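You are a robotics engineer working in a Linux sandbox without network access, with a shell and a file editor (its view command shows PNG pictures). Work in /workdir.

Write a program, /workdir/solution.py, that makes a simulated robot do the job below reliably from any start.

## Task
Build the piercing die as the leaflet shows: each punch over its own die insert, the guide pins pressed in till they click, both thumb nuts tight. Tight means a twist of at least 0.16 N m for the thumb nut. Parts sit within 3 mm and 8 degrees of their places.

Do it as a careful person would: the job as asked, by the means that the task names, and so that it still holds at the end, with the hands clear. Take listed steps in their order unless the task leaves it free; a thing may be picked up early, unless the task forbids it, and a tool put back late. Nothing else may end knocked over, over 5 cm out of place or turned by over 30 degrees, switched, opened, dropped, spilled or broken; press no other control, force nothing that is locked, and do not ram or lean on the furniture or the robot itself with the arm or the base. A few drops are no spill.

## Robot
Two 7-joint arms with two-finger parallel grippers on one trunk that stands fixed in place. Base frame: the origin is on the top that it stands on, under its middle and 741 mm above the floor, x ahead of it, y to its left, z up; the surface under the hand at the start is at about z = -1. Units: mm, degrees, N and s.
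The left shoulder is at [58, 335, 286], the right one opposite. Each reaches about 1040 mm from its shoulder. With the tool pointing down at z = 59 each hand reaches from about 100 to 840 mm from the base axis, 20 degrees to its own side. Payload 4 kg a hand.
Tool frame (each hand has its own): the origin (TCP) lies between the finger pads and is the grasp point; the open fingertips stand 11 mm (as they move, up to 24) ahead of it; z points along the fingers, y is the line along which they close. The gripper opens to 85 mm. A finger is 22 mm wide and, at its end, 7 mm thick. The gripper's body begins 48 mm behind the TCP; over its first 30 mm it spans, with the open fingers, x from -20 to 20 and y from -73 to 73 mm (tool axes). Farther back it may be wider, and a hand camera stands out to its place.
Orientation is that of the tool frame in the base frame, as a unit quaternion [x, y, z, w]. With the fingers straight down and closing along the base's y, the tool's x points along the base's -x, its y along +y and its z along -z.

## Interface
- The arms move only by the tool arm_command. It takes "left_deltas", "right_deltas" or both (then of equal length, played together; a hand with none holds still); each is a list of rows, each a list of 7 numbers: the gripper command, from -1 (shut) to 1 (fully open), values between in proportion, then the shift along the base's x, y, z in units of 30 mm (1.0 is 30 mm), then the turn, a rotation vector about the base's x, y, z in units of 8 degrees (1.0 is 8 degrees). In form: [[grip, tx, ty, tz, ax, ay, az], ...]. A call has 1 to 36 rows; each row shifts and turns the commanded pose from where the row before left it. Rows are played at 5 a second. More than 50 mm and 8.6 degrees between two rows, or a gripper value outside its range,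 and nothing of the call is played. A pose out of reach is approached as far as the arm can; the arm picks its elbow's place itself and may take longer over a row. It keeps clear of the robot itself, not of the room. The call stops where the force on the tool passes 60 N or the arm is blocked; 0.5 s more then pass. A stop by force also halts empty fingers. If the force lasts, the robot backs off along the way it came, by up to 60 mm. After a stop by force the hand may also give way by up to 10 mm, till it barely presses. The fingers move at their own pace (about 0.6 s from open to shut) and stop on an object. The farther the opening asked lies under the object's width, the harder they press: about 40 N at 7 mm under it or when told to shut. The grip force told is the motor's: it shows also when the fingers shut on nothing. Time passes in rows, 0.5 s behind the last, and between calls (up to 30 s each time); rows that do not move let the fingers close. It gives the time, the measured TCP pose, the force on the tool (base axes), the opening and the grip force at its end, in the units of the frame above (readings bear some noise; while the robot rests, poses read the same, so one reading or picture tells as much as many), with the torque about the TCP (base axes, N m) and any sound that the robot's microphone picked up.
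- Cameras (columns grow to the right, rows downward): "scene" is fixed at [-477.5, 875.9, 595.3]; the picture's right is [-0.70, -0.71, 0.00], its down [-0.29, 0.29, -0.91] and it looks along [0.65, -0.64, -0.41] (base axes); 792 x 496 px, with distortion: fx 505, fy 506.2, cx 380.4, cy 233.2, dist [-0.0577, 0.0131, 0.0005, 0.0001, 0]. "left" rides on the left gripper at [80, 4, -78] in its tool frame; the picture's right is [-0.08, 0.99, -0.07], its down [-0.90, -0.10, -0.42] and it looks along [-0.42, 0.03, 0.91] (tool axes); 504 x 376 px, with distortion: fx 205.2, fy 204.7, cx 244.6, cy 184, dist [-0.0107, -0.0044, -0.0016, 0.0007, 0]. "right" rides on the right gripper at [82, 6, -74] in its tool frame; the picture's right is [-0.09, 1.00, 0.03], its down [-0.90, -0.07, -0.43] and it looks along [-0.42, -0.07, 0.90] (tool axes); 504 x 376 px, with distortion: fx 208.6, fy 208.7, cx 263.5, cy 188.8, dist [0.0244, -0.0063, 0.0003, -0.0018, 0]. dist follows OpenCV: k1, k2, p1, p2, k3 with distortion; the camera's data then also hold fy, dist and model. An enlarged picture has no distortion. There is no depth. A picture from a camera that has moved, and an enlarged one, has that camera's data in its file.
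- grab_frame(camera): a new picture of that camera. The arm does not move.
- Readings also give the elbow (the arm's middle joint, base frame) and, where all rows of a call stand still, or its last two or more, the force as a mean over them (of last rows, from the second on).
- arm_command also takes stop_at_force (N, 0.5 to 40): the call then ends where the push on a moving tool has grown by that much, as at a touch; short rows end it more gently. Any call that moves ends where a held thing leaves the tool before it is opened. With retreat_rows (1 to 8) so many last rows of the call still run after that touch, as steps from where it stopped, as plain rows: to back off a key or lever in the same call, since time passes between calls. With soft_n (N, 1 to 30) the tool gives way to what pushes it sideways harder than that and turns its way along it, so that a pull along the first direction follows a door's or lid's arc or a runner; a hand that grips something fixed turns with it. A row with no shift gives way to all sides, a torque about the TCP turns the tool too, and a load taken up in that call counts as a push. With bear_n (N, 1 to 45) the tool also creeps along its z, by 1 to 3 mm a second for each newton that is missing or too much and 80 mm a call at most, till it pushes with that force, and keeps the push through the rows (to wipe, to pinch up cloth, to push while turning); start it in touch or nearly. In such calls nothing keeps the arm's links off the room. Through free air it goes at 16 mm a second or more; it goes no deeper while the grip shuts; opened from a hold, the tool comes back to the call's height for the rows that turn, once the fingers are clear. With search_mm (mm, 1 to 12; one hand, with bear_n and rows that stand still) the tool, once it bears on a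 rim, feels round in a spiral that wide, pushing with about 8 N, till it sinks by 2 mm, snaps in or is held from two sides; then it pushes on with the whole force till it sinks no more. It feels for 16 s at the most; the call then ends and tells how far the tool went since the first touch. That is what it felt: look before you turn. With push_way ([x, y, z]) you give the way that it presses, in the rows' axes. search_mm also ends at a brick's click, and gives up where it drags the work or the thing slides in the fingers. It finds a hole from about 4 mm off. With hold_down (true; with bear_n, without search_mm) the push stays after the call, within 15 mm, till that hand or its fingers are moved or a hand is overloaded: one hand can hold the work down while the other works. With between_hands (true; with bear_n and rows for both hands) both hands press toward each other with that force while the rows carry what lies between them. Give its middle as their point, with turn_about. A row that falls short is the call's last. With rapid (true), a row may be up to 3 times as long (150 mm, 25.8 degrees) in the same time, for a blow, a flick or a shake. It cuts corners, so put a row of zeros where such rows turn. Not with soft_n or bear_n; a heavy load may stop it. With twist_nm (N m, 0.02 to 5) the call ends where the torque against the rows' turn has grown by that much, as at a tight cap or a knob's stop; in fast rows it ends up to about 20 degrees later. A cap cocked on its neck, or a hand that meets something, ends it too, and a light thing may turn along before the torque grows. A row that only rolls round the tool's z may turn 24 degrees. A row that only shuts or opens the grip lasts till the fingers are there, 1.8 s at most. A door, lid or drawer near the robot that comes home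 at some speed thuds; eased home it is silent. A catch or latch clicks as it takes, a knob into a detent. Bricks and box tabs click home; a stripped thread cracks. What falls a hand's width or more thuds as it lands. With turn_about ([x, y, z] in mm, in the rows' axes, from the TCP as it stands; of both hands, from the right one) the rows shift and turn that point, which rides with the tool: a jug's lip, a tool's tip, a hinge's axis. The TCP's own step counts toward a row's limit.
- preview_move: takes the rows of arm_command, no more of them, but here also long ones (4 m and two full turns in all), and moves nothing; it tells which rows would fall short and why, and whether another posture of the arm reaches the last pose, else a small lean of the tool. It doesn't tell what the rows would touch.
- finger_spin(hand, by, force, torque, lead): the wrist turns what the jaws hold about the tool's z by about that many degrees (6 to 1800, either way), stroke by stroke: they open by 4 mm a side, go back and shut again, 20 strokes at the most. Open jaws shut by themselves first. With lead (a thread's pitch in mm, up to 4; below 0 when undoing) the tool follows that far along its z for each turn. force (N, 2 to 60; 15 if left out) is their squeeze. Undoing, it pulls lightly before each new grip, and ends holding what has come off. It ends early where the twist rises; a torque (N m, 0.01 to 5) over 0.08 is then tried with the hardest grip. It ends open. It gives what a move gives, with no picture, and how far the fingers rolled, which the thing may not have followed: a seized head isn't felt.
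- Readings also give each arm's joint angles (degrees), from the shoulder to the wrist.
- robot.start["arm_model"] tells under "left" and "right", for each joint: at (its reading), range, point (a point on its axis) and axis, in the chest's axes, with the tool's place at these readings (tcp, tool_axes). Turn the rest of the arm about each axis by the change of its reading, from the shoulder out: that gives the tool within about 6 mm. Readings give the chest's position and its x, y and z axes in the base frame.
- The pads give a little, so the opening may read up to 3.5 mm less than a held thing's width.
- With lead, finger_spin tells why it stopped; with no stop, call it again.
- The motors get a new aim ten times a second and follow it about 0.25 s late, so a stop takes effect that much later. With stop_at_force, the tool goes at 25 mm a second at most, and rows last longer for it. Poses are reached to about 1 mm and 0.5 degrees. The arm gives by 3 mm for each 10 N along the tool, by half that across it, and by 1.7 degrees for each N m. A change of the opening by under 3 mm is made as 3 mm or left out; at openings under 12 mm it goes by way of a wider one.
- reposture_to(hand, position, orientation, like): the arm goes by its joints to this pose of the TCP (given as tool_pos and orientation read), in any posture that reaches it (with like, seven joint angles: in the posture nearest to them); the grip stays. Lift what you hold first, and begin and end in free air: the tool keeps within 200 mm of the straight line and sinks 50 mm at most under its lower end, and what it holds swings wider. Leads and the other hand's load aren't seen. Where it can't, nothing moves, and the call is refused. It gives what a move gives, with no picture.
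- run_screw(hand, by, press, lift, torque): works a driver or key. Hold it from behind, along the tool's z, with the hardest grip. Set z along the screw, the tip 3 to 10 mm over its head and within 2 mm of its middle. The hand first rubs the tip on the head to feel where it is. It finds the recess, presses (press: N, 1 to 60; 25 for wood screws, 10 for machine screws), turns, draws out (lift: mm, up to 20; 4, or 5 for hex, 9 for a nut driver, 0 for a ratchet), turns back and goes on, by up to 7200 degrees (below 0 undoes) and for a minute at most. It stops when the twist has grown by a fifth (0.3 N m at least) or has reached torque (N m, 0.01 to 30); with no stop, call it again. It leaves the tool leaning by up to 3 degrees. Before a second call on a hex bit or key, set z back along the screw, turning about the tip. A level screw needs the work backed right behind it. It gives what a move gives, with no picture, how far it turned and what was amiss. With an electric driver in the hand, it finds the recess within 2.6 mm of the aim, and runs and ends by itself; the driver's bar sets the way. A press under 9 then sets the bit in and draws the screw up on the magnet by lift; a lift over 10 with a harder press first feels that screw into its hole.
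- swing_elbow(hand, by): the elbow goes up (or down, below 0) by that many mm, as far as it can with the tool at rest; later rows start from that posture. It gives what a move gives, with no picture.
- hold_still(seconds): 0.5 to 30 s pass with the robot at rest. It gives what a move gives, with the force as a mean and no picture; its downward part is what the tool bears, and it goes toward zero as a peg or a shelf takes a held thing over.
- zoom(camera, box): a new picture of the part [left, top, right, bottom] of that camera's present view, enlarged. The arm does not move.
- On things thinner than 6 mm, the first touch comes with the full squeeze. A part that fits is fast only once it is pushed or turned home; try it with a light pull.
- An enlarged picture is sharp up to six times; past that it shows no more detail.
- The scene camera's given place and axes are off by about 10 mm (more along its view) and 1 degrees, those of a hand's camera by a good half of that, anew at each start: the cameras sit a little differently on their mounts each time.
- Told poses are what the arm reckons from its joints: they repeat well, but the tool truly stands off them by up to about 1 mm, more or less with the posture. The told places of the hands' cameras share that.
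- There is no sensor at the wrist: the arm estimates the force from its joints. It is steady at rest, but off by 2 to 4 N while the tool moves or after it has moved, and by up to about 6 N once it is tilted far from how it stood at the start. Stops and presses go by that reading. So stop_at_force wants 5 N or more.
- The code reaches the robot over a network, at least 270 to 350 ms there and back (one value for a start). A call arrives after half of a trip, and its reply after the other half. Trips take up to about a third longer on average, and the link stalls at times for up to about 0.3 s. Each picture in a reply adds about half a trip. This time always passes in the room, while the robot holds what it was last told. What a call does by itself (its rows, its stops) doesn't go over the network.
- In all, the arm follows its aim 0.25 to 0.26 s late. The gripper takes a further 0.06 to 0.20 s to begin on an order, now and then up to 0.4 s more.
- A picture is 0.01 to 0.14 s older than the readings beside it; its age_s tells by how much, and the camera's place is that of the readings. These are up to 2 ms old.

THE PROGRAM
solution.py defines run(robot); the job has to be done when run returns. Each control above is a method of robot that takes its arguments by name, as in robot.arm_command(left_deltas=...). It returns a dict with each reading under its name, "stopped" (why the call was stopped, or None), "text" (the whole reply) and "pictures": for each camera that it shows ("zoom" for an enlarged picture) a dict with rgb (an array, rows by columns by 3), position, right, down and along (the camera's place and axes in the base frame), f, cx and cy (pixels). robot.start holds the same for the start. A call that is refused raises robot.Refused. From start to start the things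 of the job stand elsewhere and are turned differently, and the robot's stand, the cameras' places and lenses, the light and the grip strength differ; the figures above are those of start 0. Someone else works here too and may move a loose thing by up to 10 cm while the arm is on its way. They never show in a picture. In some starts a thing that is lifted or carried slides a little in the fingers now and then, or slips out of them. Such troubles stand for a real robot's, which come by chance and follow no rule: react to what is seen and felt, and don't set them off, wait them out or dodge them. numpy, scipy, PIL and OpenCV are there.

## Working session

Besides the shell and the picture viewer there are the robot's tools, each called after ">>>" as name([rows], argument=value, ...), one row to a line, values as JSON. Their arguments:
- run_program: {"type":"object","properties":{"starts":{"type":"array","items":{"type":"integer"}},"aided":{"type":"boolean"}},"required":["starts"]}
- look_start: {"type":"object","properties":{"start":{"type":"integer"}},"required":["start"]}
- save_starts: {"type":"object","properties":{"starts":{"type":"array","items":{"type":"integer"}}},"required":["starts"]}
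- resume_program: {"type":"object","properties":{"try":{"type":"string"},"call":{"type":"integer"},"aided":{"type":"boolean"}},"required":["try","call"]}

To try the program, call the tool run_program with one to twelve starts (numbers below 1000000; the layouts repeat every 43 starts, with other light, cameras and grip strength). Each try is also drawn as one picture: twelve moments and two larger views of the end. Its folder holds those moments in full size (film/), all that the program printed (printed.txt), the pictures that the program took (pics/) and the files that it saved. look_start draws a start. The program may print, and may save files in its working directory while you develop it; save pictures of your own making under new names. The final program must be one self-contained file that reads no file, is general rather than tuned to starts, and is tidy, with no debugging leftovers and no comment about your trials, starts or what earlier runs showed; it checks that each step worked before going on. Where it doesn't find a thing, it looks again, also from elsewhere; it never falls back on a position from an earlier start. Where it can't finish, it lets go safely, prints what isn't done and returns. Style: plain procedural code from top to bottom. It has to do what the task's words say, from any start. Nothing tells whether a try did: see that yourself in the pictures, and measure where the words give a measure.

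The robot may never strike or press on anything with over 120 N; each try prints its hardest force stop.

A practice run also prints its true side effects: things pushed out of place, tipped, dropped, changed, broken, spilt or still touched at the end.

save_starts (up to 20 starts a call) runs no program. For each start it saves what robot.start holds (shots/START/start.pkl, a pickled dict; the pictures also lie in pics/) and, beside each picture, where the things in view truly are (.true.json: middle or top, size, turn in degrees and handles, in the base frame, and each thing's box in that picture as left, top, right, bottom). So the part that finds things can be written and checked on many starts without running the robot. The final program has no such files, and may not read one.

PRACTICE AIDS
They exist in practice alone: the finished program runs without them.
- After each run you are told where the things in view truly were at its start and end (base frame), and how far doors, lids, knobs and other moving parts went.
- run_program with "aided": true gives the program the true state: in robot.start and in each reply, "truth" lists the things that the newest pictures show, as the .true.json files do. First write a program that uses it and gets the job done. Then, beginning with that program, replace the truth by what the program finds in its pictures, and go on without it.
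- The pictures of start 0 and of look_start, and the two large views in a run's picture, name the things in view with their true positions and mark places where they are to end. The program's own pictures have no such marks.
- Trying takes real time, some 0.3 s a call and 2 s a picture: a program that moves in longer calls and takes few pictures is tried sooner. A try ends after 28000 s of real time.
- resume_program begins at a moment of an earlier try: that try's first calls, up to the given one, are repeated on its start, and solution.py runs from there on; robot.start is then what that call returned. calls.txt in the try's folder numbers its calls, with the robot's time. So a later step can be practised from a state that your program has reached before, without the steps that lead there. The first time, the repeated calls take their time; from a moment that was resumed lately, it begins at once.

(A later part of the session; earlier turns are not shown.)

View /tmp/m.png

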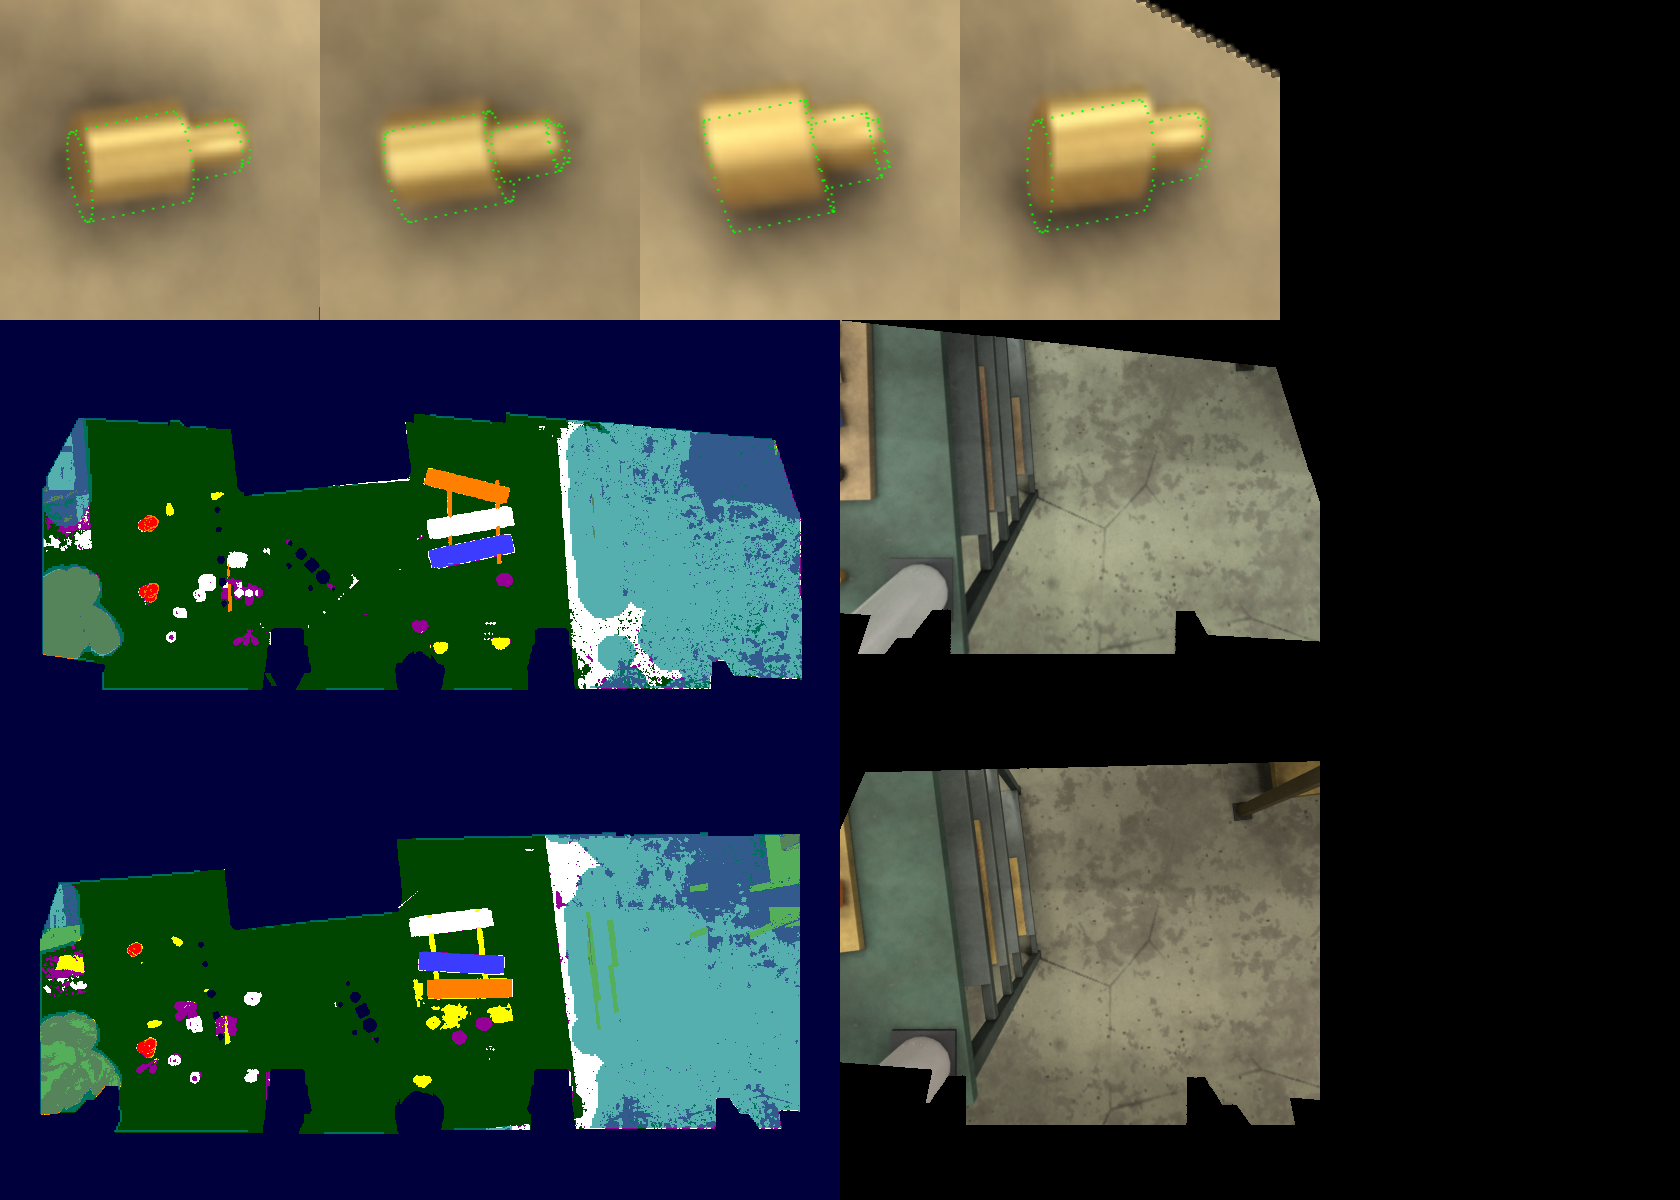

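```bash
cd /workdir; ls -la . src dev runs; wc -l src/*
```

```text
.:
total 44
drwxr-xr-x  8 agent agent  4096 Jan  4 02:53 .
drwxr-xr-x 22 root  root   4096 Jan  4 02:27 ..
drwxr-xr-x  2 agent agent  4096 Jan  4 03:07 dev
drwxr-xr-x  2 agent agent  4096 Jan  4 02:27 pics
drwxr-xr-x 20 agent agent  4096 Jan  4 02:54 runs
drwxr-xr-x 22 agent agent  4096 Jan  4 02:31 shots
-rw-r--r--  1 agent agent 10435 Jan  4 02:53 solution.py
drwxr-xr-x  2 agent agent  4096 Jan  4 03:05 src
drwxr-xr-x  3 agent agent  4096 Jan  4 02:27 start0

dev:
total 115920
drwxr-xr-x 2 agent agent      4096 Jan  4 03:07 .
drwxr-xr-x 8 agent agent      4096 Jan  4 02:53 ..
-rw-r--r-- 1 agent agent      2389 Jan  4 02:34 base0.py
-rw-r--r-- 1 agent agent      3967 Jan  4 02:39 base1.py
-rw-r--r-- 1 agent agent      8715 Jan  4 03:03 c5.pkl
-rw-r--r-- 1 agent agent      1592 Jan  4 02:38 cal1.py
-rw-r--r-- 1 agent agent      1339 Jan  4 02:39 cal2.py
-rw-r--r-- 1 agent agent     36646 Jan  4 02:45 cal3.pkl
-rw-r--r-- 1 agent agent      1749 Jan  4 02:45 cal3.py
-rw-r--r-- 1 agent agent 109233887 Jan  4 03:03 cal5.pkl
-rw-r--r-- 1 agent agent      2418 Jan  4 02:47 core.py
-rw-r--r-- 1 agent agent       456 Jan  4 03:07 ed.py
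-rw-r--r-- 1 agent agent      4644 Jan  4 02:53 exp1.py
-rw-r--r-- 1 agent agent       531 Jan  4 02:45 fing.py
-rw-r--r-- 1 agent agent     10817 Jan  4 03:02 fix5.pkl
-rw-r--r-- 1 agent agent      1825 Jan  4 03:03 lib.py
-rw-r--r-- 1 agent agent      2843 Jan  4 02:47 meas.py
-rw-r--r-- 1 agent agent      1999 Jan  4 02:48 meas2.py
-rw-r--r-- 1 agent agent      3658 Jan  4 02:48 meas3.py
-rw-r--r-- 1 agent agent       742 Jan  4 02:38 mont.py
-rw-r--r-- 1 agent agent      1082 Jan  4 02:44 mos.py
-rw-r--r-- 1 agent agent      1269 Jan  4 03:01 t1.py
-rw-r--r-- 1 agent agent      1065 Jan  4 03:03 t2.py
-rw-r--r-- 1 agent agent      1405 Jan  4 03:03 t3.py
-rw-r--r-- 1 agent agent      1572 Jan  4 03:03 t4.py
-rw-r--r-- 1 agent agent      2586 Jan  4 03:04 t5.py
-rw-r--r-- 1 agent agent       845 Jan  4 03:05 t6.py
-rw-r--r-- 1 agent agent      2375 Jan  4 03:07 t7.py
-rw-r--r-- 1 agent agent      1116 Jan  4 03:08 t8.py
-rw-r--r-- 1 agent agent      2484 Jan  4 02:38 v0.py
-rw-r--r-- 1 agent agent   2314432 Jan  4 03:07 world0.pkl
-rw-r--r-- 1 agent agent      6109 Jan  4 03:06 world1.pkl
-rw-r--r-- 1 agent agent      5866 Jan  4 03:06 world2.pkl
-rw-r--r-- 1 agent agent   2316688 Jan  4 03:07 world3.pkl
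-rw-r--r-- 1 agent agent   2315438 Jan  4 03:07 world7.pkl
-rw-r--r-- 1 agent agent   2316691 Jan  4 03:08 world9.pkl

runs:
total 80
drwxr-xr-x 20 agent agent 4096 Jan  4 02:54 .
drwxr-xr-x  8 agent agent 4096 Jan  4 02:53 ..
drwxr-xr-x  4 agent agent 4096 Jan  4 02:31 002_start0
drwxr-xr-x  4 agent agent 4096 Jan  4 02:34 003_start0
drwxr-xr-x  4 agent agent 4096 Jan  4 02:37 004_start16
drwxr-xr-x  4 agent agent 4096 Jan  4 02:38 004_start43
drwxr-xr-x  4 agent agent 4096 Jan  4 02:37 004_start9
drwxr-xr-x  4 agent agent 4096 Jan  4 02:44 005_start0
drwxr-xr-x  4 agent agent 4096 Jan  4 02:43 005_start1
drwxr-xr-x  4 agent agent 4096 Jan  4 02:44 005_start11
drwxr-xr-x  4 agent agent 4096 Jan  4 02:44 005_start12
drwxr-xr-x  4 agent agent 4096 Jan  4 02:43 005_start14
drwxr-xr-x  4 agent agent 4096 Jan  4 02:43 005_start15
drwxr-xr-x  4 agent agent 4096 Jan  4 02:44 005_start18
drwxr-xr-x  4 agent agent 4096 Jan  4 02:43 005_start19
drwxr-xr-x  4 agent agent 4096 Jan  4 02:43 005_start2
drwxr-xr-x  4 agent agent 4096 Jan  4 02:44 005_start3
drwxr-xr-x  4 agent agent 4096 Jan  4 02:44 005_start7
drwxr-xr-x  4 agent agent 4096 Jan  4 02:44 005_start9
drwxr-xr-x  4 agent agent 4096 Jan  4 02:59 006_start11

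src:
total 64
drwxr-xr-x 2 agent agent 4096 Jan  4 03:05 .
drwxr-xr-x 8 agent agent 4096 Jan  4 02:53 ..
-rw-r--r-- 1 agent agent 1221 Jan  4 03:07 a_head.py
-rw-r--r-- 1 agent agent 2714 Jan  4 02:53 b_geom.py
-rw-r--r-- 1 agent agent 8862 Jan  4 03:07 b_shapes.py
-rw-r--r-- 1 agent agent 2475 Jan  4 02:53 c_robot.py
-rw-r--r-- 1 agent agent 9942 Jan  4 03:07 d_vision.py
-rw-r--r-- 1 agent agent 3011 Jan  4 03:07 e_calib.py
-rw-r--r-- 1 agent agent 1544 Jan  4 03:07 f_world.py
-rw-r--r-- 1 agent agent 9941 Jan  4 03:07 g_detect.py
   26 src/a_head.py
   65 src/b_geom.py
  170 src/b_shapes.py
   66 src/c_robot.py
  181 src/d_vision.py
   53 src/e_calib.py
   40 src/f_world.py
  185 src/g_detect.py
  786 total
```

```bash
cd /workdir; cat src/a_head.py src/b_geom.py src/b_shapes.py src/c_robot.py
```

```text
"""Builds the piercing die of the leaflet with a two-armed robot. Units: mm, degrees, N."""
from functools import lru_cache
from itertools import product

import cv2
import numpy as np
from scipy.spatial.transform import Rotation

HANDS = ('left', 'right')
SIDE = {'left': 1, 'right': -1}
SHOULDER = {'left': np.array([60.0, 330.0, 286.0]), 'right': np.array([60.0, -330.0, 286.0])}
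JOINT_SENSE = {'left': np.array([-1, 1, 1, 1, 1, 1, 1]), 'right': np.array([1, 1, -1, 1, -1, 1, -1])}
UPPER_ARM, FOREARM, HAND_LENGTH = 420.8, 314.4, 309.6
JOINT_LOW = np.array([-135, -45, -1, 14, -140, 16, -163])
JOINT_HIGH = np.array([135, 100, 1, 143, 140, 113, 163])
ARM_ERROR = np.array([0.3, 0.3, 0.3, 0.06, 0.06, 0.06])
CAMERA_ERROR = np.array([6, 6, 6, 0.6, 0.6, 0.6, 0.4])
PAD_STRIP = np.array([(11.05, 1.5, -38.4), (11.05, 6.6, -38.4), (10.8, 6.6, -4.0), (10.8, 1.5, -4.0)])
CLUTTER_HEIGHT = 85
MAP_CORNER, MAP_SIZE = np.array([-200, -1050]), (1100, 2100)
HUES = {'white': (0.02, -0.03), 'red': (0.85, -0.1), 'brass': (0.2, -0.6), 'blue': (-0.24, 0.28),
        'orange': (0.48, -0.48), 'table': (-0.14, -0.14)}
COLOURS = ('black', 'white', 'red', 'brass', 'blue', 'orange')
TRACE = []
UP = np.array([0.0, 0.0, 1.0])
STATE = {}


# ---------------------------------------------------------------- geometry

def unit(v):
    return v / (np.linalg.norm(v, axis=-1, keepdims=True) + 1e-12)


def shift(x=0.0, y=0.0, z=0.0):
    """A pure translation as a 4 x 4 pose; arrays give a stack of poses."""
    offset = np.stack(np.broadcast_arrays(x, y, z), -1)
    pose = np.tile(np.eye(4), offset.shape[:-1] + (1, 1))
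    pose[..., :3, 3] = offset
    return pose


def turn(x=0.0, y=0.0, z=0.0):
    """A rotation vector in degrees as a 4 x 4 pose; arrays give a stack of poses."""
    vector = np.stack(np.broadcast_arrays(x, y, z), -1).astype(float)
    pose = np.tile(np.eye(4), (vector.size // 3, 1, 1))
    pose[:, :3, :3] = Rotation.from_rotvec(vector.reshape(-1, 3), degrees=True).as_matrix()
    return pose.reshape(vector.shape[:-1] + (4, 4))


def apply(pose, points):
    return np.asarray(points) @ np.swapaxes(pose[..., :3, :3], -1, -2) + (
        pose[:3, 3] if pose.ndim == 2 else pose[..., None, :3, 3])


def local(pose, points):
    return (np.asarray(points) - pose[:3, 3]) @ pose[:3, :3]


def nudged(pose, step):
    """The pose shifted by step[:3] and turned about its own origin by step[3:], in base axes."""
    moved = turn(*step[3:6]) @ pose
    moved[:3, 3] = pose[:3, 3] + step[:3]
    return moved


def step_between(start, end):
    rotation = Rotation.from_matrix(end[:3, :3] @ start[:3, :3].T)
    return np.r_[end[:3, 3] - start[:3, 3], rotation.as_rotvec(degrees=True)]


def angle_between(a, b):
    return np.degrees(np.arccos(np.clip((unit(a) * unit(b)).sum(-1), -1, 1)))


def joints_for(hand, tool):
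    """Elbow-up joint angles, in the right-handed sense of tool_for, that give the tool pose(s)."""
    wrist = tool[..., :3, 3] - HAND_LENGTH * tool[..., :3, 2] - SHOULDER[hand]
    reach = np.linalg.norm(wrist, axis=-1)
    elbow = np.arccos(np.clip((reach ** 2 - UPPER_ARM ** 2 - FOREARM ** 2) / (2 * UPPER_ARM * FOREARM), -1, 1))
    lean = np.arccos(wrist[..., 2] / reach) - np.arctan2(FOREARM * np.sin(elbow), UPPER_ARM + FOREARM * np.cos(elbow))
    swing = np.arctan2(wrist[..., 1], wrist[..., 0])
    m = turn(y=-np.degrees(lean + elbow)) @ turn(z=-np.degrees(swing)) @ tool @ turn(z=180)
    return np.degrees(np.stack([swing, lean, 0 * lean, elbow, np.arctan2(m[..., 1, 2], m[..., 0, 2]),
                                np.arccos(np.clip(m[..., 2, 2], -1, 1)), np.arctan2(m[..., 2, 1], -m[..., 2, 0])], -1))


def tool_for(hand, joints):
    q = np.asarray(joints, float).T
    return (shift(*SHOULDER[hand]) @ turn(z=q[0]) @ turn(y=q[1]) @ turn(z=q[2]) @ shift(z=UPPER_ARM) @ turn(y=q[3])
            @ turn(z=q[4]) @ shift(z=FOREARM) @ turn(y=q[5]) @ turn(z=q[6] + 180) @ shift(z=HAND_LENGTH))


# ---------------------------------------------------------------- shapes

def rod(radius, z0, z1, x=0.0, y=0.0, bevel=0.0):
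    return (x, y, z0, z1, radius, 0.0, bevel)


def bar(half_x, half_y, z0, z1, x=0.0, y=0.0):
    return (x, y, z0, z1, half_x, half_y, 0.0)


def shape(colour, solids, holes=(), fold=0, flips=True):
    """The first solid is the one to grip. fold is the symmetry about z (0: round); flips: both ends are alike."""
    extent = max(np.hypot(np.hypot(abs(x) + a, abs(y) + b), max(-z0, z1)) for x, y, z0, z1, a, b, _ in solids)
    return dict(colour=colour, solids=list(solids), holes=list(holes), fold=fold, flips=flips, extent=extent,
                foot=min(solid[2] for solid in solids), top=max(solid[3] for solid in solids))


def ring(colour, radius, bore, height, bevel=0.0):
    return shape(colour, [rod(radius, -height / 2, height / 2, bevel=bevel)],
                 [rod(bore, -height / 2, height / 2, bevel=-bevel)])


def pierced_plate(colour, height):
    ends = (-height / 2, height / 2)
    holes = [rod(7.3, *ends, x) for x in (-78, 40, 78)] + [rod(4.3, *ends, -39), bar(5.35, 5.35, *ends)]
    return shape(colour, [bar(95, 19, *ends)], holes, fold=1)


SHAPES = {
    'shoe': shape('grey', [bar(110, 60, -22, 0)] + [rod(7, 0, 76, x) for x in (-78, 78)]
                  + [rod(3.8, 76, 88, x) for x in (-78, 78)],
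                  [rod(11.45, -12, 0, -39), bar(12.5, 12.5, -12, 0), rod(15.45, -12, 0, 40),
                   rod(4.4, -12, 0, -39, -42), rod(4.4, -12, 0, 39, -42)], fold=1),
    'parts board': shape('wood', [bar(165, 120, -12, 0), bar(75, 18, 0, 30, -69.5, -70), bar(50, 18, 0, 12, 85.5, -70)],
                         [rod(4.7, 0, 30, -124.5, -70), bar(5.8, 5.8, 0, 30, -69.5, -70), rod(7.7, 0, 30, -14.5, -70),
                          rod(4.9, 0, 12, 60.5, -70), rod(4.9, 0, 12, 110.5, -70)], fold=1),
    'plate board': shape('wood', [bar(165, 120, -12, 0)] + [bar(105, 4, 0, 8, 20, y) for y in (-60, 60)], fold=1),
    'leaflet': shape('white', [bar(148.5, 210, -2, 0, 148.5)], fold=1),
    'leaflet foot': shape('white', [bar(98, 210, 0, 6, 96)], fold=1),
    'arm base': shape('white', [bar(53, 50, -12, 0), rod(48, 0, 340), bar(15, 32, 0, 130, -45)], fold=1),
    'post': shape('black', [rod(56, -12, 60), bar(100, 24, 80, 108, -10), bar(60, 45, 60, 108, -45),
                            bar(60, 18, 108, 900, -42)], fold=1),
    'small insert': ring('white', 11, 4.1, 22),
    'square insert': shape('white', [bar(12, 12, -11, 11)], [bar(5.1, 5.1, -11, 11)], fold=4),
    'large insert': ring('white', 15, 7.1, 22),
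    'guide pin': shape('brass', [rod(7, -3, 12.6), rod(4, -11.5, -3), rod(3, -13, -11.5)], flips=False),
    'spacer': ring('white', 12, 7.3, 16),
    'stripper plate': pierced_plate('blue', 8),
    'spring': ring('red', 13.5, 7.5, 25),
    'holder plate': pierced_plate('white', 10),
    'small punch': shape('black', [rod(8, 14.5, 26.5), rod(4, -26.5, 14.5)], flips=False),
    'square punch': shape('black', [bar(9, 9, 14.5, 26.5), bar(5, 5, -26.5, 14.5)], fold=4, flips=False),
    'large punch': shape('black', [rod(11, 14.5, 26.5), rod(7, -26.5, 14.5)], flips=False),
    'collar': ring('brass', 11.4, 7.3, 12.3),
    'backing plate': shape('orange', [bar(95, 19, -4, 4)], [rod(7.5, -4, 4, x) for x in (-78, 78)], fold=2),
    'thumb nut': shape('black', [rod(14.6, -3, 7), rod(9, -7, -3)], [rod(3.9, -7, 7)], flips=False),
}


def crossing(prism, origin, ways):
    """Distances at which rays enter and leave a prism; a miss enters after it leaves."""
    x, y, z0, z1, a, b, _ = prism
    ways = np.where(np.abs(ways) < 1e-9, 1e-9, ways)
    origin = origin - (x, y, (z0 + z1) / 2)
    middle, half = -origin / ways, np.array([a, b, (z1 - z0) / 2]) / np.abs(ways)
    if b:
        return (middle - half).max(-1), (middle + half).min(-1)
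    flat = np.hypot(ways[..., 0], ways[..., 1])
    nearest = -(origin[..., 0] * ways[..., 0] + origin[..., 1] * ways[..., 1]) / flat ** 2
    room = a * a - ((origin[..., 0] * ways[..., 1] - origin[..., 1] * ways[..., 0]) / flat) ** 2
    chord = np.sign(room) * np.sqrt(np.abs(room)) / flat
    return (np.maximum(nearest - chord, (middle - half)[..., 2]), np.minimum(nearest + chord, (middle + half)[..., 2]))


def first_hit(body, origin, ways):
    """Distance along each ray (base frame) to the body, infinite for a miss."""
    form = SHAPES[body['kind']]
    origin, ways = local(body['pose'], origin), ways @ body['pose'][:3, :3]
    holes = [crossing(hole, origin, ways) for hole in form['holes']]
    best = np.inf
    for solid in form['solids']:
        enter, leave = crossing(solid, origin, ways)
        for hole_enter, hole_leave in holes:
            enter = np.where((hole_enter <= enter + 1e-3) & (hole_leave > enter), hole_leave, enter)
        best = np.where((leave > enter + 0.05) & (enter > 0), np.minimum(best, enter), best)
    return best


@lru_cache(None)
def fixed_edges(kind, spacing):
    """Points and directions along the rims and corners of a shape, and the axis points of its rods."""
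    points, ways, axes = [], [], [np.zeros((0, 4))]
    for prism in SHAPES[kind]['solids'] + SHAPES[kind]['holes']:
        x, y, z0, z1, a, b, bevel = prism
        levels = z0 + (z1 - z0) * fractions(z1 - z0, spacing)
        if b:
            corners = np.array([(a, b, 0), (-a, b, 0), (-a, -b, 0), (a, -b, 0)]) + (x, y, 0)
            for corner, side in zip(corners, np.roll(corners, -1, 0) - corners):
                rims = [corner + t * side + (0, 0, z) for t in fractions(np.linalg.norm(side), spacing) for z in (z0, z1)]
                points += rims + [corner + (0, 0, z) for z in levels]
                ways += [unit(side)] * len(rims) + [UP] * len(levels)
            continue
        angles = 2 * np.pi * fractions(2 * np.pi * a, min(spacing, a))
        for radius, z in {(a - bevel, z0), (a, z0 + abs(bevel)), (a, z1 - abs(bevel)), (a - bevel, z1)}:
            points += [(x + radius * np.cos(t), y + radius * np.sin(t), z) for t in angles]
            ways += [(-np.sin(t), np.cos(t), 0) for t in angles]
        if prism in SHAPES[kind]['solids']:
            axes.append([(x, y, z, a) for z in levels])
    return np.array(points), np.array(ways), np.vstack(axes)


def fractions(length, spacing):
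    count = max(1, round(length / spacing))
    return (np.arange(count) + 0.5) / count


def outline(body, eye, spacing, others=()):
    """Points and directions (base frame) of those edges of a body that can be seen from the eye."""
    points, ways, axes = fixed_edges(body['kind'], spacing)
    toward = local(body['pose'], eye)[:2] - axes[:, :2]
    angle = np.arctan2(toward[:, 1], toward[:, 0]) + np.array([[-1], [1]]) * np.arccos(
        np.minimum(1, axes[:, 3] / (np.linalg.norm(toward, axis=1) + 1e-9)))
    flanks = (axes[:, :3] + axes[:, 3:] * np.stack([np.cos(angle), np.sin(angle), 0 * angle], -1)).reshape(-1, 3)
    points = apply(body['pose'], np.vstack([points, flanks]))
    ways = np.vstack([ways, np.tile(UP, (len(flanks), 1))]) @ body['pose'][:3, :3].T
    distance = np.linalg.norm(points - eye, axis=1)
    rays = (points - eye) / distance[:, None]
    seen = first_hit(body, eye, rays) > distance - 0.1
    for other in others:
        seen &= first_hit(other, eye, rays) > distance - 3
    return points[seen], ways[seen]


@lru_cache(None)
def prism_points(prism):
    x, y, z0, z1, a, b, _ = prism
    if b:
        return box_points((x - a, y - b, z0), (x + a, y + b, z1), max(7, b / 3, (z1 - z0) / 20))
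    return np.array([(x + a * np.cos(t), y + a * np.sin(t), z) for t in np.radians(np.arange(0, 360, 15))
                     for z in np.linspace(z0, z1, 3 + int((z1 - z0) / 20))])


def skin(kind):
    """Points all over the outside of a shape."""
    return np.vstack([prism_points(solid) for solid in SHAPES[kind]['solids']])


def box_points(low, high, spacing):
    """A lattice on the faces of a box."""
    ticks = [np.linspace(a, b, int(abs(b - a) / spacing) + 2) for a, b in zip(low, high)]
    points = np.stack(np.meshgrid(*ticks), -1).reshape(-1, 3)
    return points[(np.isclose(points, low) | np.isclose(points, high)).any(1)]


def fingertip(width):
    """How far the fingertips stand ahead of the TCP at an opening."""
    return np.sqrt(57.15 ** 2 - (width / 2 - 5.8) ** 2) - 32.6


def finger_boxes(width):
    """Opposite corners, in the tool frame, of the boxes that make up both fingers."""
    y, z = width / 2, fingertip(width)
    boxes = np.array([[(-11.2, y, z - 40), (11.2, y + 7, z)],
                      [(-7.5, y + 7, z - 42), (7.5, y + 14.5, z - 8)],
                      [(-13.5, y, z - 60), (13.5, y + 26, z - 38)],
                      [(-19.5, y, -50), (19.5, y + 15, z - 39)],
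                      [(-19.5, 0, -90), (19.5, 63 + width / 8.5, -48)]])
    return np.vstack([boxes, boxes * (1, -1, 1)])


# ---------------------------------------------------------------- moving the arms

def call(control, **arguments):
    """Uses one of the robot's controls and keeps its readings."""
    reply = getattr(STATE['robot'], control)(**arguments)
    STATE['readings'].update(reply)
    return reply


def tool_pose(hand):
    pose = shift(*STATE['readings'][hand + '_tool_pos'])
    pose[:3, :3] = Rotation.from_quat(STATE['readings'][hand + '_orientation']).as_matrix()
    return pose


def opening(hand):
    return STATE['readings'][hand + '_gripper_width']


def play(hand, steps, **options):
    """Plays steps of six numbers (mm and degrees, base axes) and returns the last reply."""
    grip = float(np.clip(STATE['grip'][hand] / 42.5 - 1, -1, 1))
    rows = [[grip] + (np.asarray(step) / (30, 30, 30, 8, 8, 8)).tolist() for step in steps]
    for first in range(0, len(rows), 36):
        reply = call('arm_command', **{hand + '_deltas': rows[first:first + 36]}, **options)
        if reply['stopped']:
            break
    return reply


def follow(hand, poses, stride=40.0, rest=0, **options):
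    """Takes the tool through the poses in straight lines, then rests for some rows."""
    steps = []
    for start, end in zip([tool_pose(hand), *poses], poses):
        step = step_between(start, end)
        count = int(max(np.linalg.norm(step[:3]) / stride, np.linalg.norm(step[3:]) / 8.4)) + 1
        steps += [step / count] * count
    return play(hand, steps + [np.zeros(6)] * rest, **options)


def settle(hand, pose, tolerance=0.2):
    """Corrects the tool's pose until the readings agree with it."""
    for _ in range(5):
        step = step_between(tool_pose(hand), pose)
        if np.abs(step * (1, 1, 0.3, 1, 1, 1)).max() < tolerance:
            break
        play(hand, [step, np.zeros(6)])


def set_grip(hand, width):
    STATE['grip'][hand] = width
    return play(hand, [np.zeros(6)] * 2)


def reposture(hand, pose):
    """Goes to the pose by the joints, into the elbow-up posture."""
    return call('reposture_to', hand=hand, position=pose[:3, 3].tolist(),
                orientation=Rotation.from_matrix(pose[:3, :3]).as_quat().tolist(),
                like=(joints_for(hand, pose) * JOINT_SENSE[hand]).tolist())


def pointing(position, heading, tilt=0.0):
    """Tool pose with the camera on the side of the heading and the fingers tilted from plumb toward it."""
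    return shift(*position) @ turn(z=heading) @ turn(x=180) @ turn(y=tilt)
```

```bash
cd /workdir; cat src/d_vision.py src/e_calib.py
```

```text
# ---------------------------------------------------------------- seeing

def camera_pose(picture):
    u, _, v = np.linalg.svd(np.c_[picture['right'], picture['down'], picture['along']])
    pose = shift(*picture['position'])
    pose[:3, :3] = u @ v
    return pose


def project(view, points):
    seen = local(view['pose'], points)
    return seen[..., :2] / np.maximum(seen[..., 2:], 1.0) * view['f'] + view['centre']


def sample(view, points):
    """Colour and validity (RGBA) of the picture at a two-dimensional array of points."""
    return cv2.remap(view['image'], project(view, points).astype(np.float32), None, cv2.INTER_LINEAR)


def in_view(view, points):
    points = np.reshape(points, (1, -1, 3))
    return sample(view, points)[0, :, 3] == 255 if points.size else np.zeros(0, bool)


def brightness(pixels):
    return np.log(pixels[..., :3].astype(np.float32) + 15)


def paint(canvas, view, points, value):
    """Fills the outline that a convex set of points has in the view."""
    points = points[local(view['pose'], points)[:, 2] > 5]
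    if len(points):
        cv2.fillConvexPoly(canvas, cv2.convexHull(np.round(project(view, points)).astype(np.int32)), value)


def make_view(hand, picture, width, fingers=False):
    """An enlarged picture with its corrected camera; the fingers count as not valid, unless they are wanted."""
    camera = STATE['cameras'][hand]
    tool = camera_pose(picture) @ np.linalg.inv(camera['told'])
    view = dict(hand=hand, tool=tool, width=width, pose=tool @ camera['mount'], f=picture['f'] * camera['scale'],
                centre=np.array([picture['cx'], picture['cy']]) - 0.5)
    valid = np.full(picture['rgb'].shape[:2], 255, np.uint8)
    for low, high in () if fingers else finger_boxes(width):
        paint(valid, view, apply(tool, box_points(low, high, 1000)), 0)
    return dict(view, image=np.dstack([cv2.GaussianBlur(picture['rgb'], (0, 0), 0.7), valid]))


def stitch(tiles):
    """Joins pictures taken from one place into one that looks straight down."""
    eye = tiles[0]['pose'][:3, 3]
    view = dict(tiles[0], pose=shift(*eye) @ turn(x=180), f=1.25 * (eye[2] - STATE['table']))
    warps = [np.diag([view['f'], view['f'], 1]) @ view['pose'][:3, :3].T @ tile['pose'][:3, :3]
             @ np.c_[np.eye(3, 2), np.r_[-tile['centre'], tile['f']]] for tile in tiles]
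    frame = np.array([[(0, 0), (504, 0), (0, 376), (504, 376)]], float)
    corners = np.clip(np.hstack([cv2.perspectiveTransform(frame, warp) for warp in warps])[0], -480, 480)
    view['centre'] = -corners.min(0)
    size = tuple(np.ptp(corners, axis=0).astype(int).tolist())
    total, weights = 0, 1e-3
    for tile, warp in zip(tiles, warps):
        warp = np.c_[np.eye(3, 2), np.r_[view['centre'], 1]] @ warp
        inside = cv2.distanceTransform(np.pad(tile['image'][2:-2, 2:-2, 3], 2), cv2.DIST_L2, 3)
        weight = cv2.warpPerspective(inside, warp, size)[..., None]
        total = total + weight * cv2.warpPerspective(tile['image'], warp, size)
        weights = weights + weight
    view['image'] = np.round(total / weights).astype(np.uint8)
    view['image'][..., 3:] = 255 * (weights > 3)
    return view


def find_edges(view, points, ways, reach):
    """Looks across each edge for a step in the picture.

    Gives the direction looked along, the step's offset in mm, how sure it is (0 to 1), which points are in view,
    and the size of a pixel there.
    """
    rays = points - view['pose'][:3, 3]
    across = unit(np.cross(rays, ways))
    along = unit(np.cross(across, rays))
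    pixel = np.maximum(rays @ view['pose'][:3, 2], 1)[:, None] / view['f']
    reach = np.maximum(reach, 1.5 * pixel)
    pitch = np.maximum(0.6 * pixel, reach / 14)
    count = int((reach / pitch).max()) + 5
    ticks = np.arange(-count, count + 1)
    line = points[:, None] + (ticks * pitch)[..., None] * across[:, None]
    pixels = np.float32([sample(view, line + (k * pixel * along)[:, None]) for k in (-1.5, 0, 1.5)])
    valid = pixels[..., 3].min(0) == 255
    shades = pixels[..., :3] / (pixels[..., :3].mean((0, 2), keepdims=True) + 15)
    slope = np.linalg.norm((shades[:, :, 2:] - shades[:, :, :-2]).mean(0), axis=2)
    skew = np.linalg.norm(shades[2] - shades[0], axis=2)[:, 2:-2] * pitch / (1.5 * pixel)
    before, at, after = slope[:, :-2], slope[:, 1:-1], slope[:, 2:]
    rise = at - cv2.erode(slope, np.ones((1, 7), np.uint8))[:, 1:-1]
    offsets = (ticks[2:-2] + np.clip((before - after) / np.minimum(2 * (before + after) - 4 * at, -1e-9), -1, 1)) * pitch
    peaks = (at >= before) & (at > after) & (skew < 0.6 * at + 0.01) & valid[:, :-4] & valid[:, 4:]
    sure = peaks * rise ** 2 / (rise ** 2 + min(0.04, 2 * np.median(slope) + 0.005) ** 2)
    best = np.arange(len(points)), (sure * rise ** 0.3 * np.exp(-(offsets / reach) ** 2)).argmax(1)
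    return across, offsets[best], sure[best], valid[:, count - 2:count + 3].all(1), pixel[:, 0]


def edge_equations(view, points, ways, reach, pivot):
    """Weighted rows and offsets that tie a small motion about the pivot to the steps found in a picture."""
    across, offset, sure, valid, pixel = find_edges(view, points, ways, reach)
    spread = np.maximum(0.35 * reach, 0.6 * pixel)
    weight = sure * valid / np.sqrt(1 + (offset / spread) ** 4) / (0.2 + pixel)
    rows = np.c_[across, np.radians(np.cross(points - pivot, across))]
    hits = sure * np.exp(-(offset / np.maximum(0.5, pixel)) ** 2)
    return rows * weight[:, None], offset * weight, hits[valid]


def fit(body, views, reaches, others=(), slack=(30, 30, 30, 60, 60, 60)):
    """Moves a body, within about slack (mm, degrees), until its edges lie on those in the pictures.

    Each view may be off by the arm's small errors. The result tells which share of the edges was found (match) and
    how much edge was in view (length).
    """
    fitted = dict(body)
    spacing = float(np.clip(SHAPES[body['kind']]['extent'] / 35, 1.5, 5))
    errors = [0.002 * np.linalg.norm(view['pose'][:3, 3] - body['pose'][:3, 3]) for view in views]
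    give = np.r_[slack, np.repeat(errors, 3) if len(views) > 1 else np.full(3 * len(views), 0.01)]
    drifts = np.zeros((len(views), 3))
    for reach in reaches:
        rows, hits = [np.diag(1 / give)], [[]]
        offsets = [np.r_[step_between(fitted['pose'], body['pose']), -drifts.ravel()] / give]
        for k, view in enumerate(views):
            points, ways = outline(fitted, view['pose'][:3, 3], spacing, others)
            shown = in_view(view, points)
            if shown.any():
                block, offset, hit = edge_equations(view, points[shown] + drifts[k], ways[shown], reach,
                                                    fitted['pose'][:3, 3])
                rows.append(np.c_[block, block[:, :3] @ np.eye(3, drifts.size, 3 * k)])
                offsets.append(offset)
                hits.append(hit)
        rows, hits = np.vstack(rows), np.concatenate(hits)
        step = np.linalg.solve(rows.T @ rows, rows.T @ np.concatenate(offsets))
        drifts += step[6:].reshape(-1, 3)
        fitted.update(pose=nudged(fitted['pose'], step), match=hits.sum() / (len(hits) + 1), length=len(hits) * spacing)
    return fitted


def edge_maps(view, centre, half, pitch):
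    """How well each of eight edge directions is borne out, as seen on the level plane through centre."""
    ticks = np.arange(-half, half + 1) * pitch
    pixels = sample(view, centre + np.stack([*np.meshgrid(ticks, ticks, indexing='ij'), np.zeros((len(ticks),) * 2)], -1))
    shades = cv2.GaussianBlur(brightness(pixels), (0, 0), 0.6)
    dy, dx = cv2.Sobel(shades, -1, 1, 0), cv2.Sobel(shades, -1, 0, 1)
    valid = cv2.erode(pixels[..., 3], np.ones((5, 5), np.uint8)) == 255
    cos2, sin2 = (dx * dx - dy * dy).sum(2) * valid, (2 * dx * dy).sum(2) * valid
    power = np.hypot(cos2, sin2) + 1e-9
    sure = power / (power + 0.15 ** 2) * np.sqrt(power / cv2.dilate(power, np.ones((3, 3), np.uint8)))
    maps = []
    for angle in np.radians(np.arange(0, 360, 45)):
        agree = np.maximum(0, (cos2 * np.cos(angle) + sin2 * np.sin(angle)) / power) ** 3 * sure
        maps.append((cv2.blur(cv2.dilate(agree, np.ones((3, 3), np.uint8)), (3, 3)) - 0.35) * valid)
    return np.array(maps, np.float32)


def search(guesses, views, reach, step, lifts=(0,), others=()):
    """Slides each guess over a level grid, reach (x, y) to either side, and gives each at its best place, best first."""
    centre = np.mean([guess['pose'][:3, 3] for guess in guesses], 0)
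    pitch = step / 2
    half = int((max(reach) + 1.6 * max(SHAPES[guess['kind']]['extent'] for guess in guesses)) / pitch) + 12
    xs, ys = (np.arange(-(r // step), r // step + 1) * step for r in reach)
    scores = np.zeros((len(guesses), len(lifts), len(xs), len(ys)), np.float32)
    for view in views:
        eye, maps = view['pose'][:3, 3], edge_maps(view, centre, half, pitch).ravel()
        for guess, score in zip(guesses, scores):
            points, ways = outline(guess, eye, 2.5 * step, others)
            rays = points - eye
            across = np.cross(rays, ways)
            layer = np.round(np.arctan2(across[:, 1], across[:, 0]) * 8 / np.pi).astype(np.int32) % 8
            for k, lift in enumerate(lifts):
                grow = (eye[2] - centre[2]) / np.maximum(-rays[:, 2:] - lift, 1)
                i, j = (np.clip(np.round((eye[n] - centre[n] + (rays[:, n:n + 1] + ticks) * grow) / pitch) + half,
                                0, 2 * half).astype(np.int32) for n, ticks in enumerate((xs, ys)))
                score[k] += maps.take(((layer[:, None] * (2 * half + 1) + i) * (2 * half + 1))[:, :, None] + j[:, None]).sum(0)
    found = []
    for guess, score in zip(guesses, scores):
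        k, i, j = np.unravel_index(score.argmax(), score.shape)
        found.append(dict(guess, pose=shift(xs[i], ys[j], lifts[k]) @ guess['pose'], score=score.max()))
    return sorted(found, key=lambda body: -body['score'])


# ---------------------------------------------------------------- calibrating the hand cameras

def pad_edges(width):
    """Points and directions (tool frame) of the edges of the light strips on the finger pads."""
    points, ways = [], []
    for side in (-1, 1):
        corners = (PAD_STRIP + (0, width / 2, fingertip(width))) * (1, side, 1)
        for corner, edge in zip(corners, np.roll(corners, -1, 0) - corners):
            points += [corner + t * edge for t in np.linspace(0.2, 0.8, 10)]
            ways += [unit(edge)] * 10
    return np.array(points), np.array(ways)


def adjust_camera(hand, views, shoes, pad_views, reaches):
    """Finds the camera's mount and focal length with which all views show the same shoe and the pads where they are.

    The unknowns are a motion of the camera (tool axes), a change of focal length, the shoe, and each view's own shoe,
    which may differ from the common one by the arm's small errors. Returns the shoe and the worst match.
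    """
    camera, common = STATE['cameras'][hand], shoes[0]['pose']
    count = 13 + 6 * len(views)
    for reach in reaches:
        rows, offsets, matches = [np.eye(7, count) / CAMERA_ERROR[:, None]], [np.zeros(7)], []
        for k, view in enumerate(views + pad_views):
            eye, axes = view['pose'][:3, 3], view['tool'][:3, :3]
            if k < len(views):
                points, ways = outline(shoes[k], eye, 3)
            else:
                points, ways = pad_edges(view['width'])
                points, ways = apply(view['tool'], points), ways @ axes.T
            weighted, offset, hits = edge_equations(view, points, ways, reach, view['tool'][:3, 3])
            block = np.zeros((len(points), count))
            block[:, :6] = -weighted @ np.kron(np.eye(2), axes)
            block[:, 6] = -(weighted[:, :3] @ view['pose'][:3, 2]) * local(view['pose'], points)[:, 2] / 100
            if k < len(views):
                own = np.radians(np.cross(points - shoes[k]['pose'][:3, 3], weighted[:, :3]))
                block[:, 13 + 6 * k:19 + 6 * k] = np.c_[weighted[:, :3], own]
                rows.append((np.eye(6, count, 13 + 6 * k) - np.eye(6, count, 7)) / ARM_ERROR[:, None])
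                offsets.append(step_between(shoes[k]['pose'], common) / ARM_ERROR)
            rows.append(block * (1 if k < len(views) else 0.5))
            offsets.append(offset * (1 if k < len(views) else 0.5))
            matches.append(hits.sum() / (len(hits) + 1))
        step = np.linalg.lstsq(np.vstack(rows), np.concatenate(offsets), rcond=None)[0]
        camera['mount'] = shift(*step[:3]) @ turn(*step[3:6]) @ camera['mount']
        camera['scale'] *= 1 + step[6] / 100
        common = nudged(common, step[7:13])
        for view in views + pad_views:
            view.update(pose=view['tool'] @ camera['mount'], f=view['f'] * (1 + step[6] / 100))
        for shoe, own in zip(shoes, step[13:].reshape(-1, 6)):
            shoe['pose'] = nudged(shoe['pose'], own)
    return common, min(matches)
```

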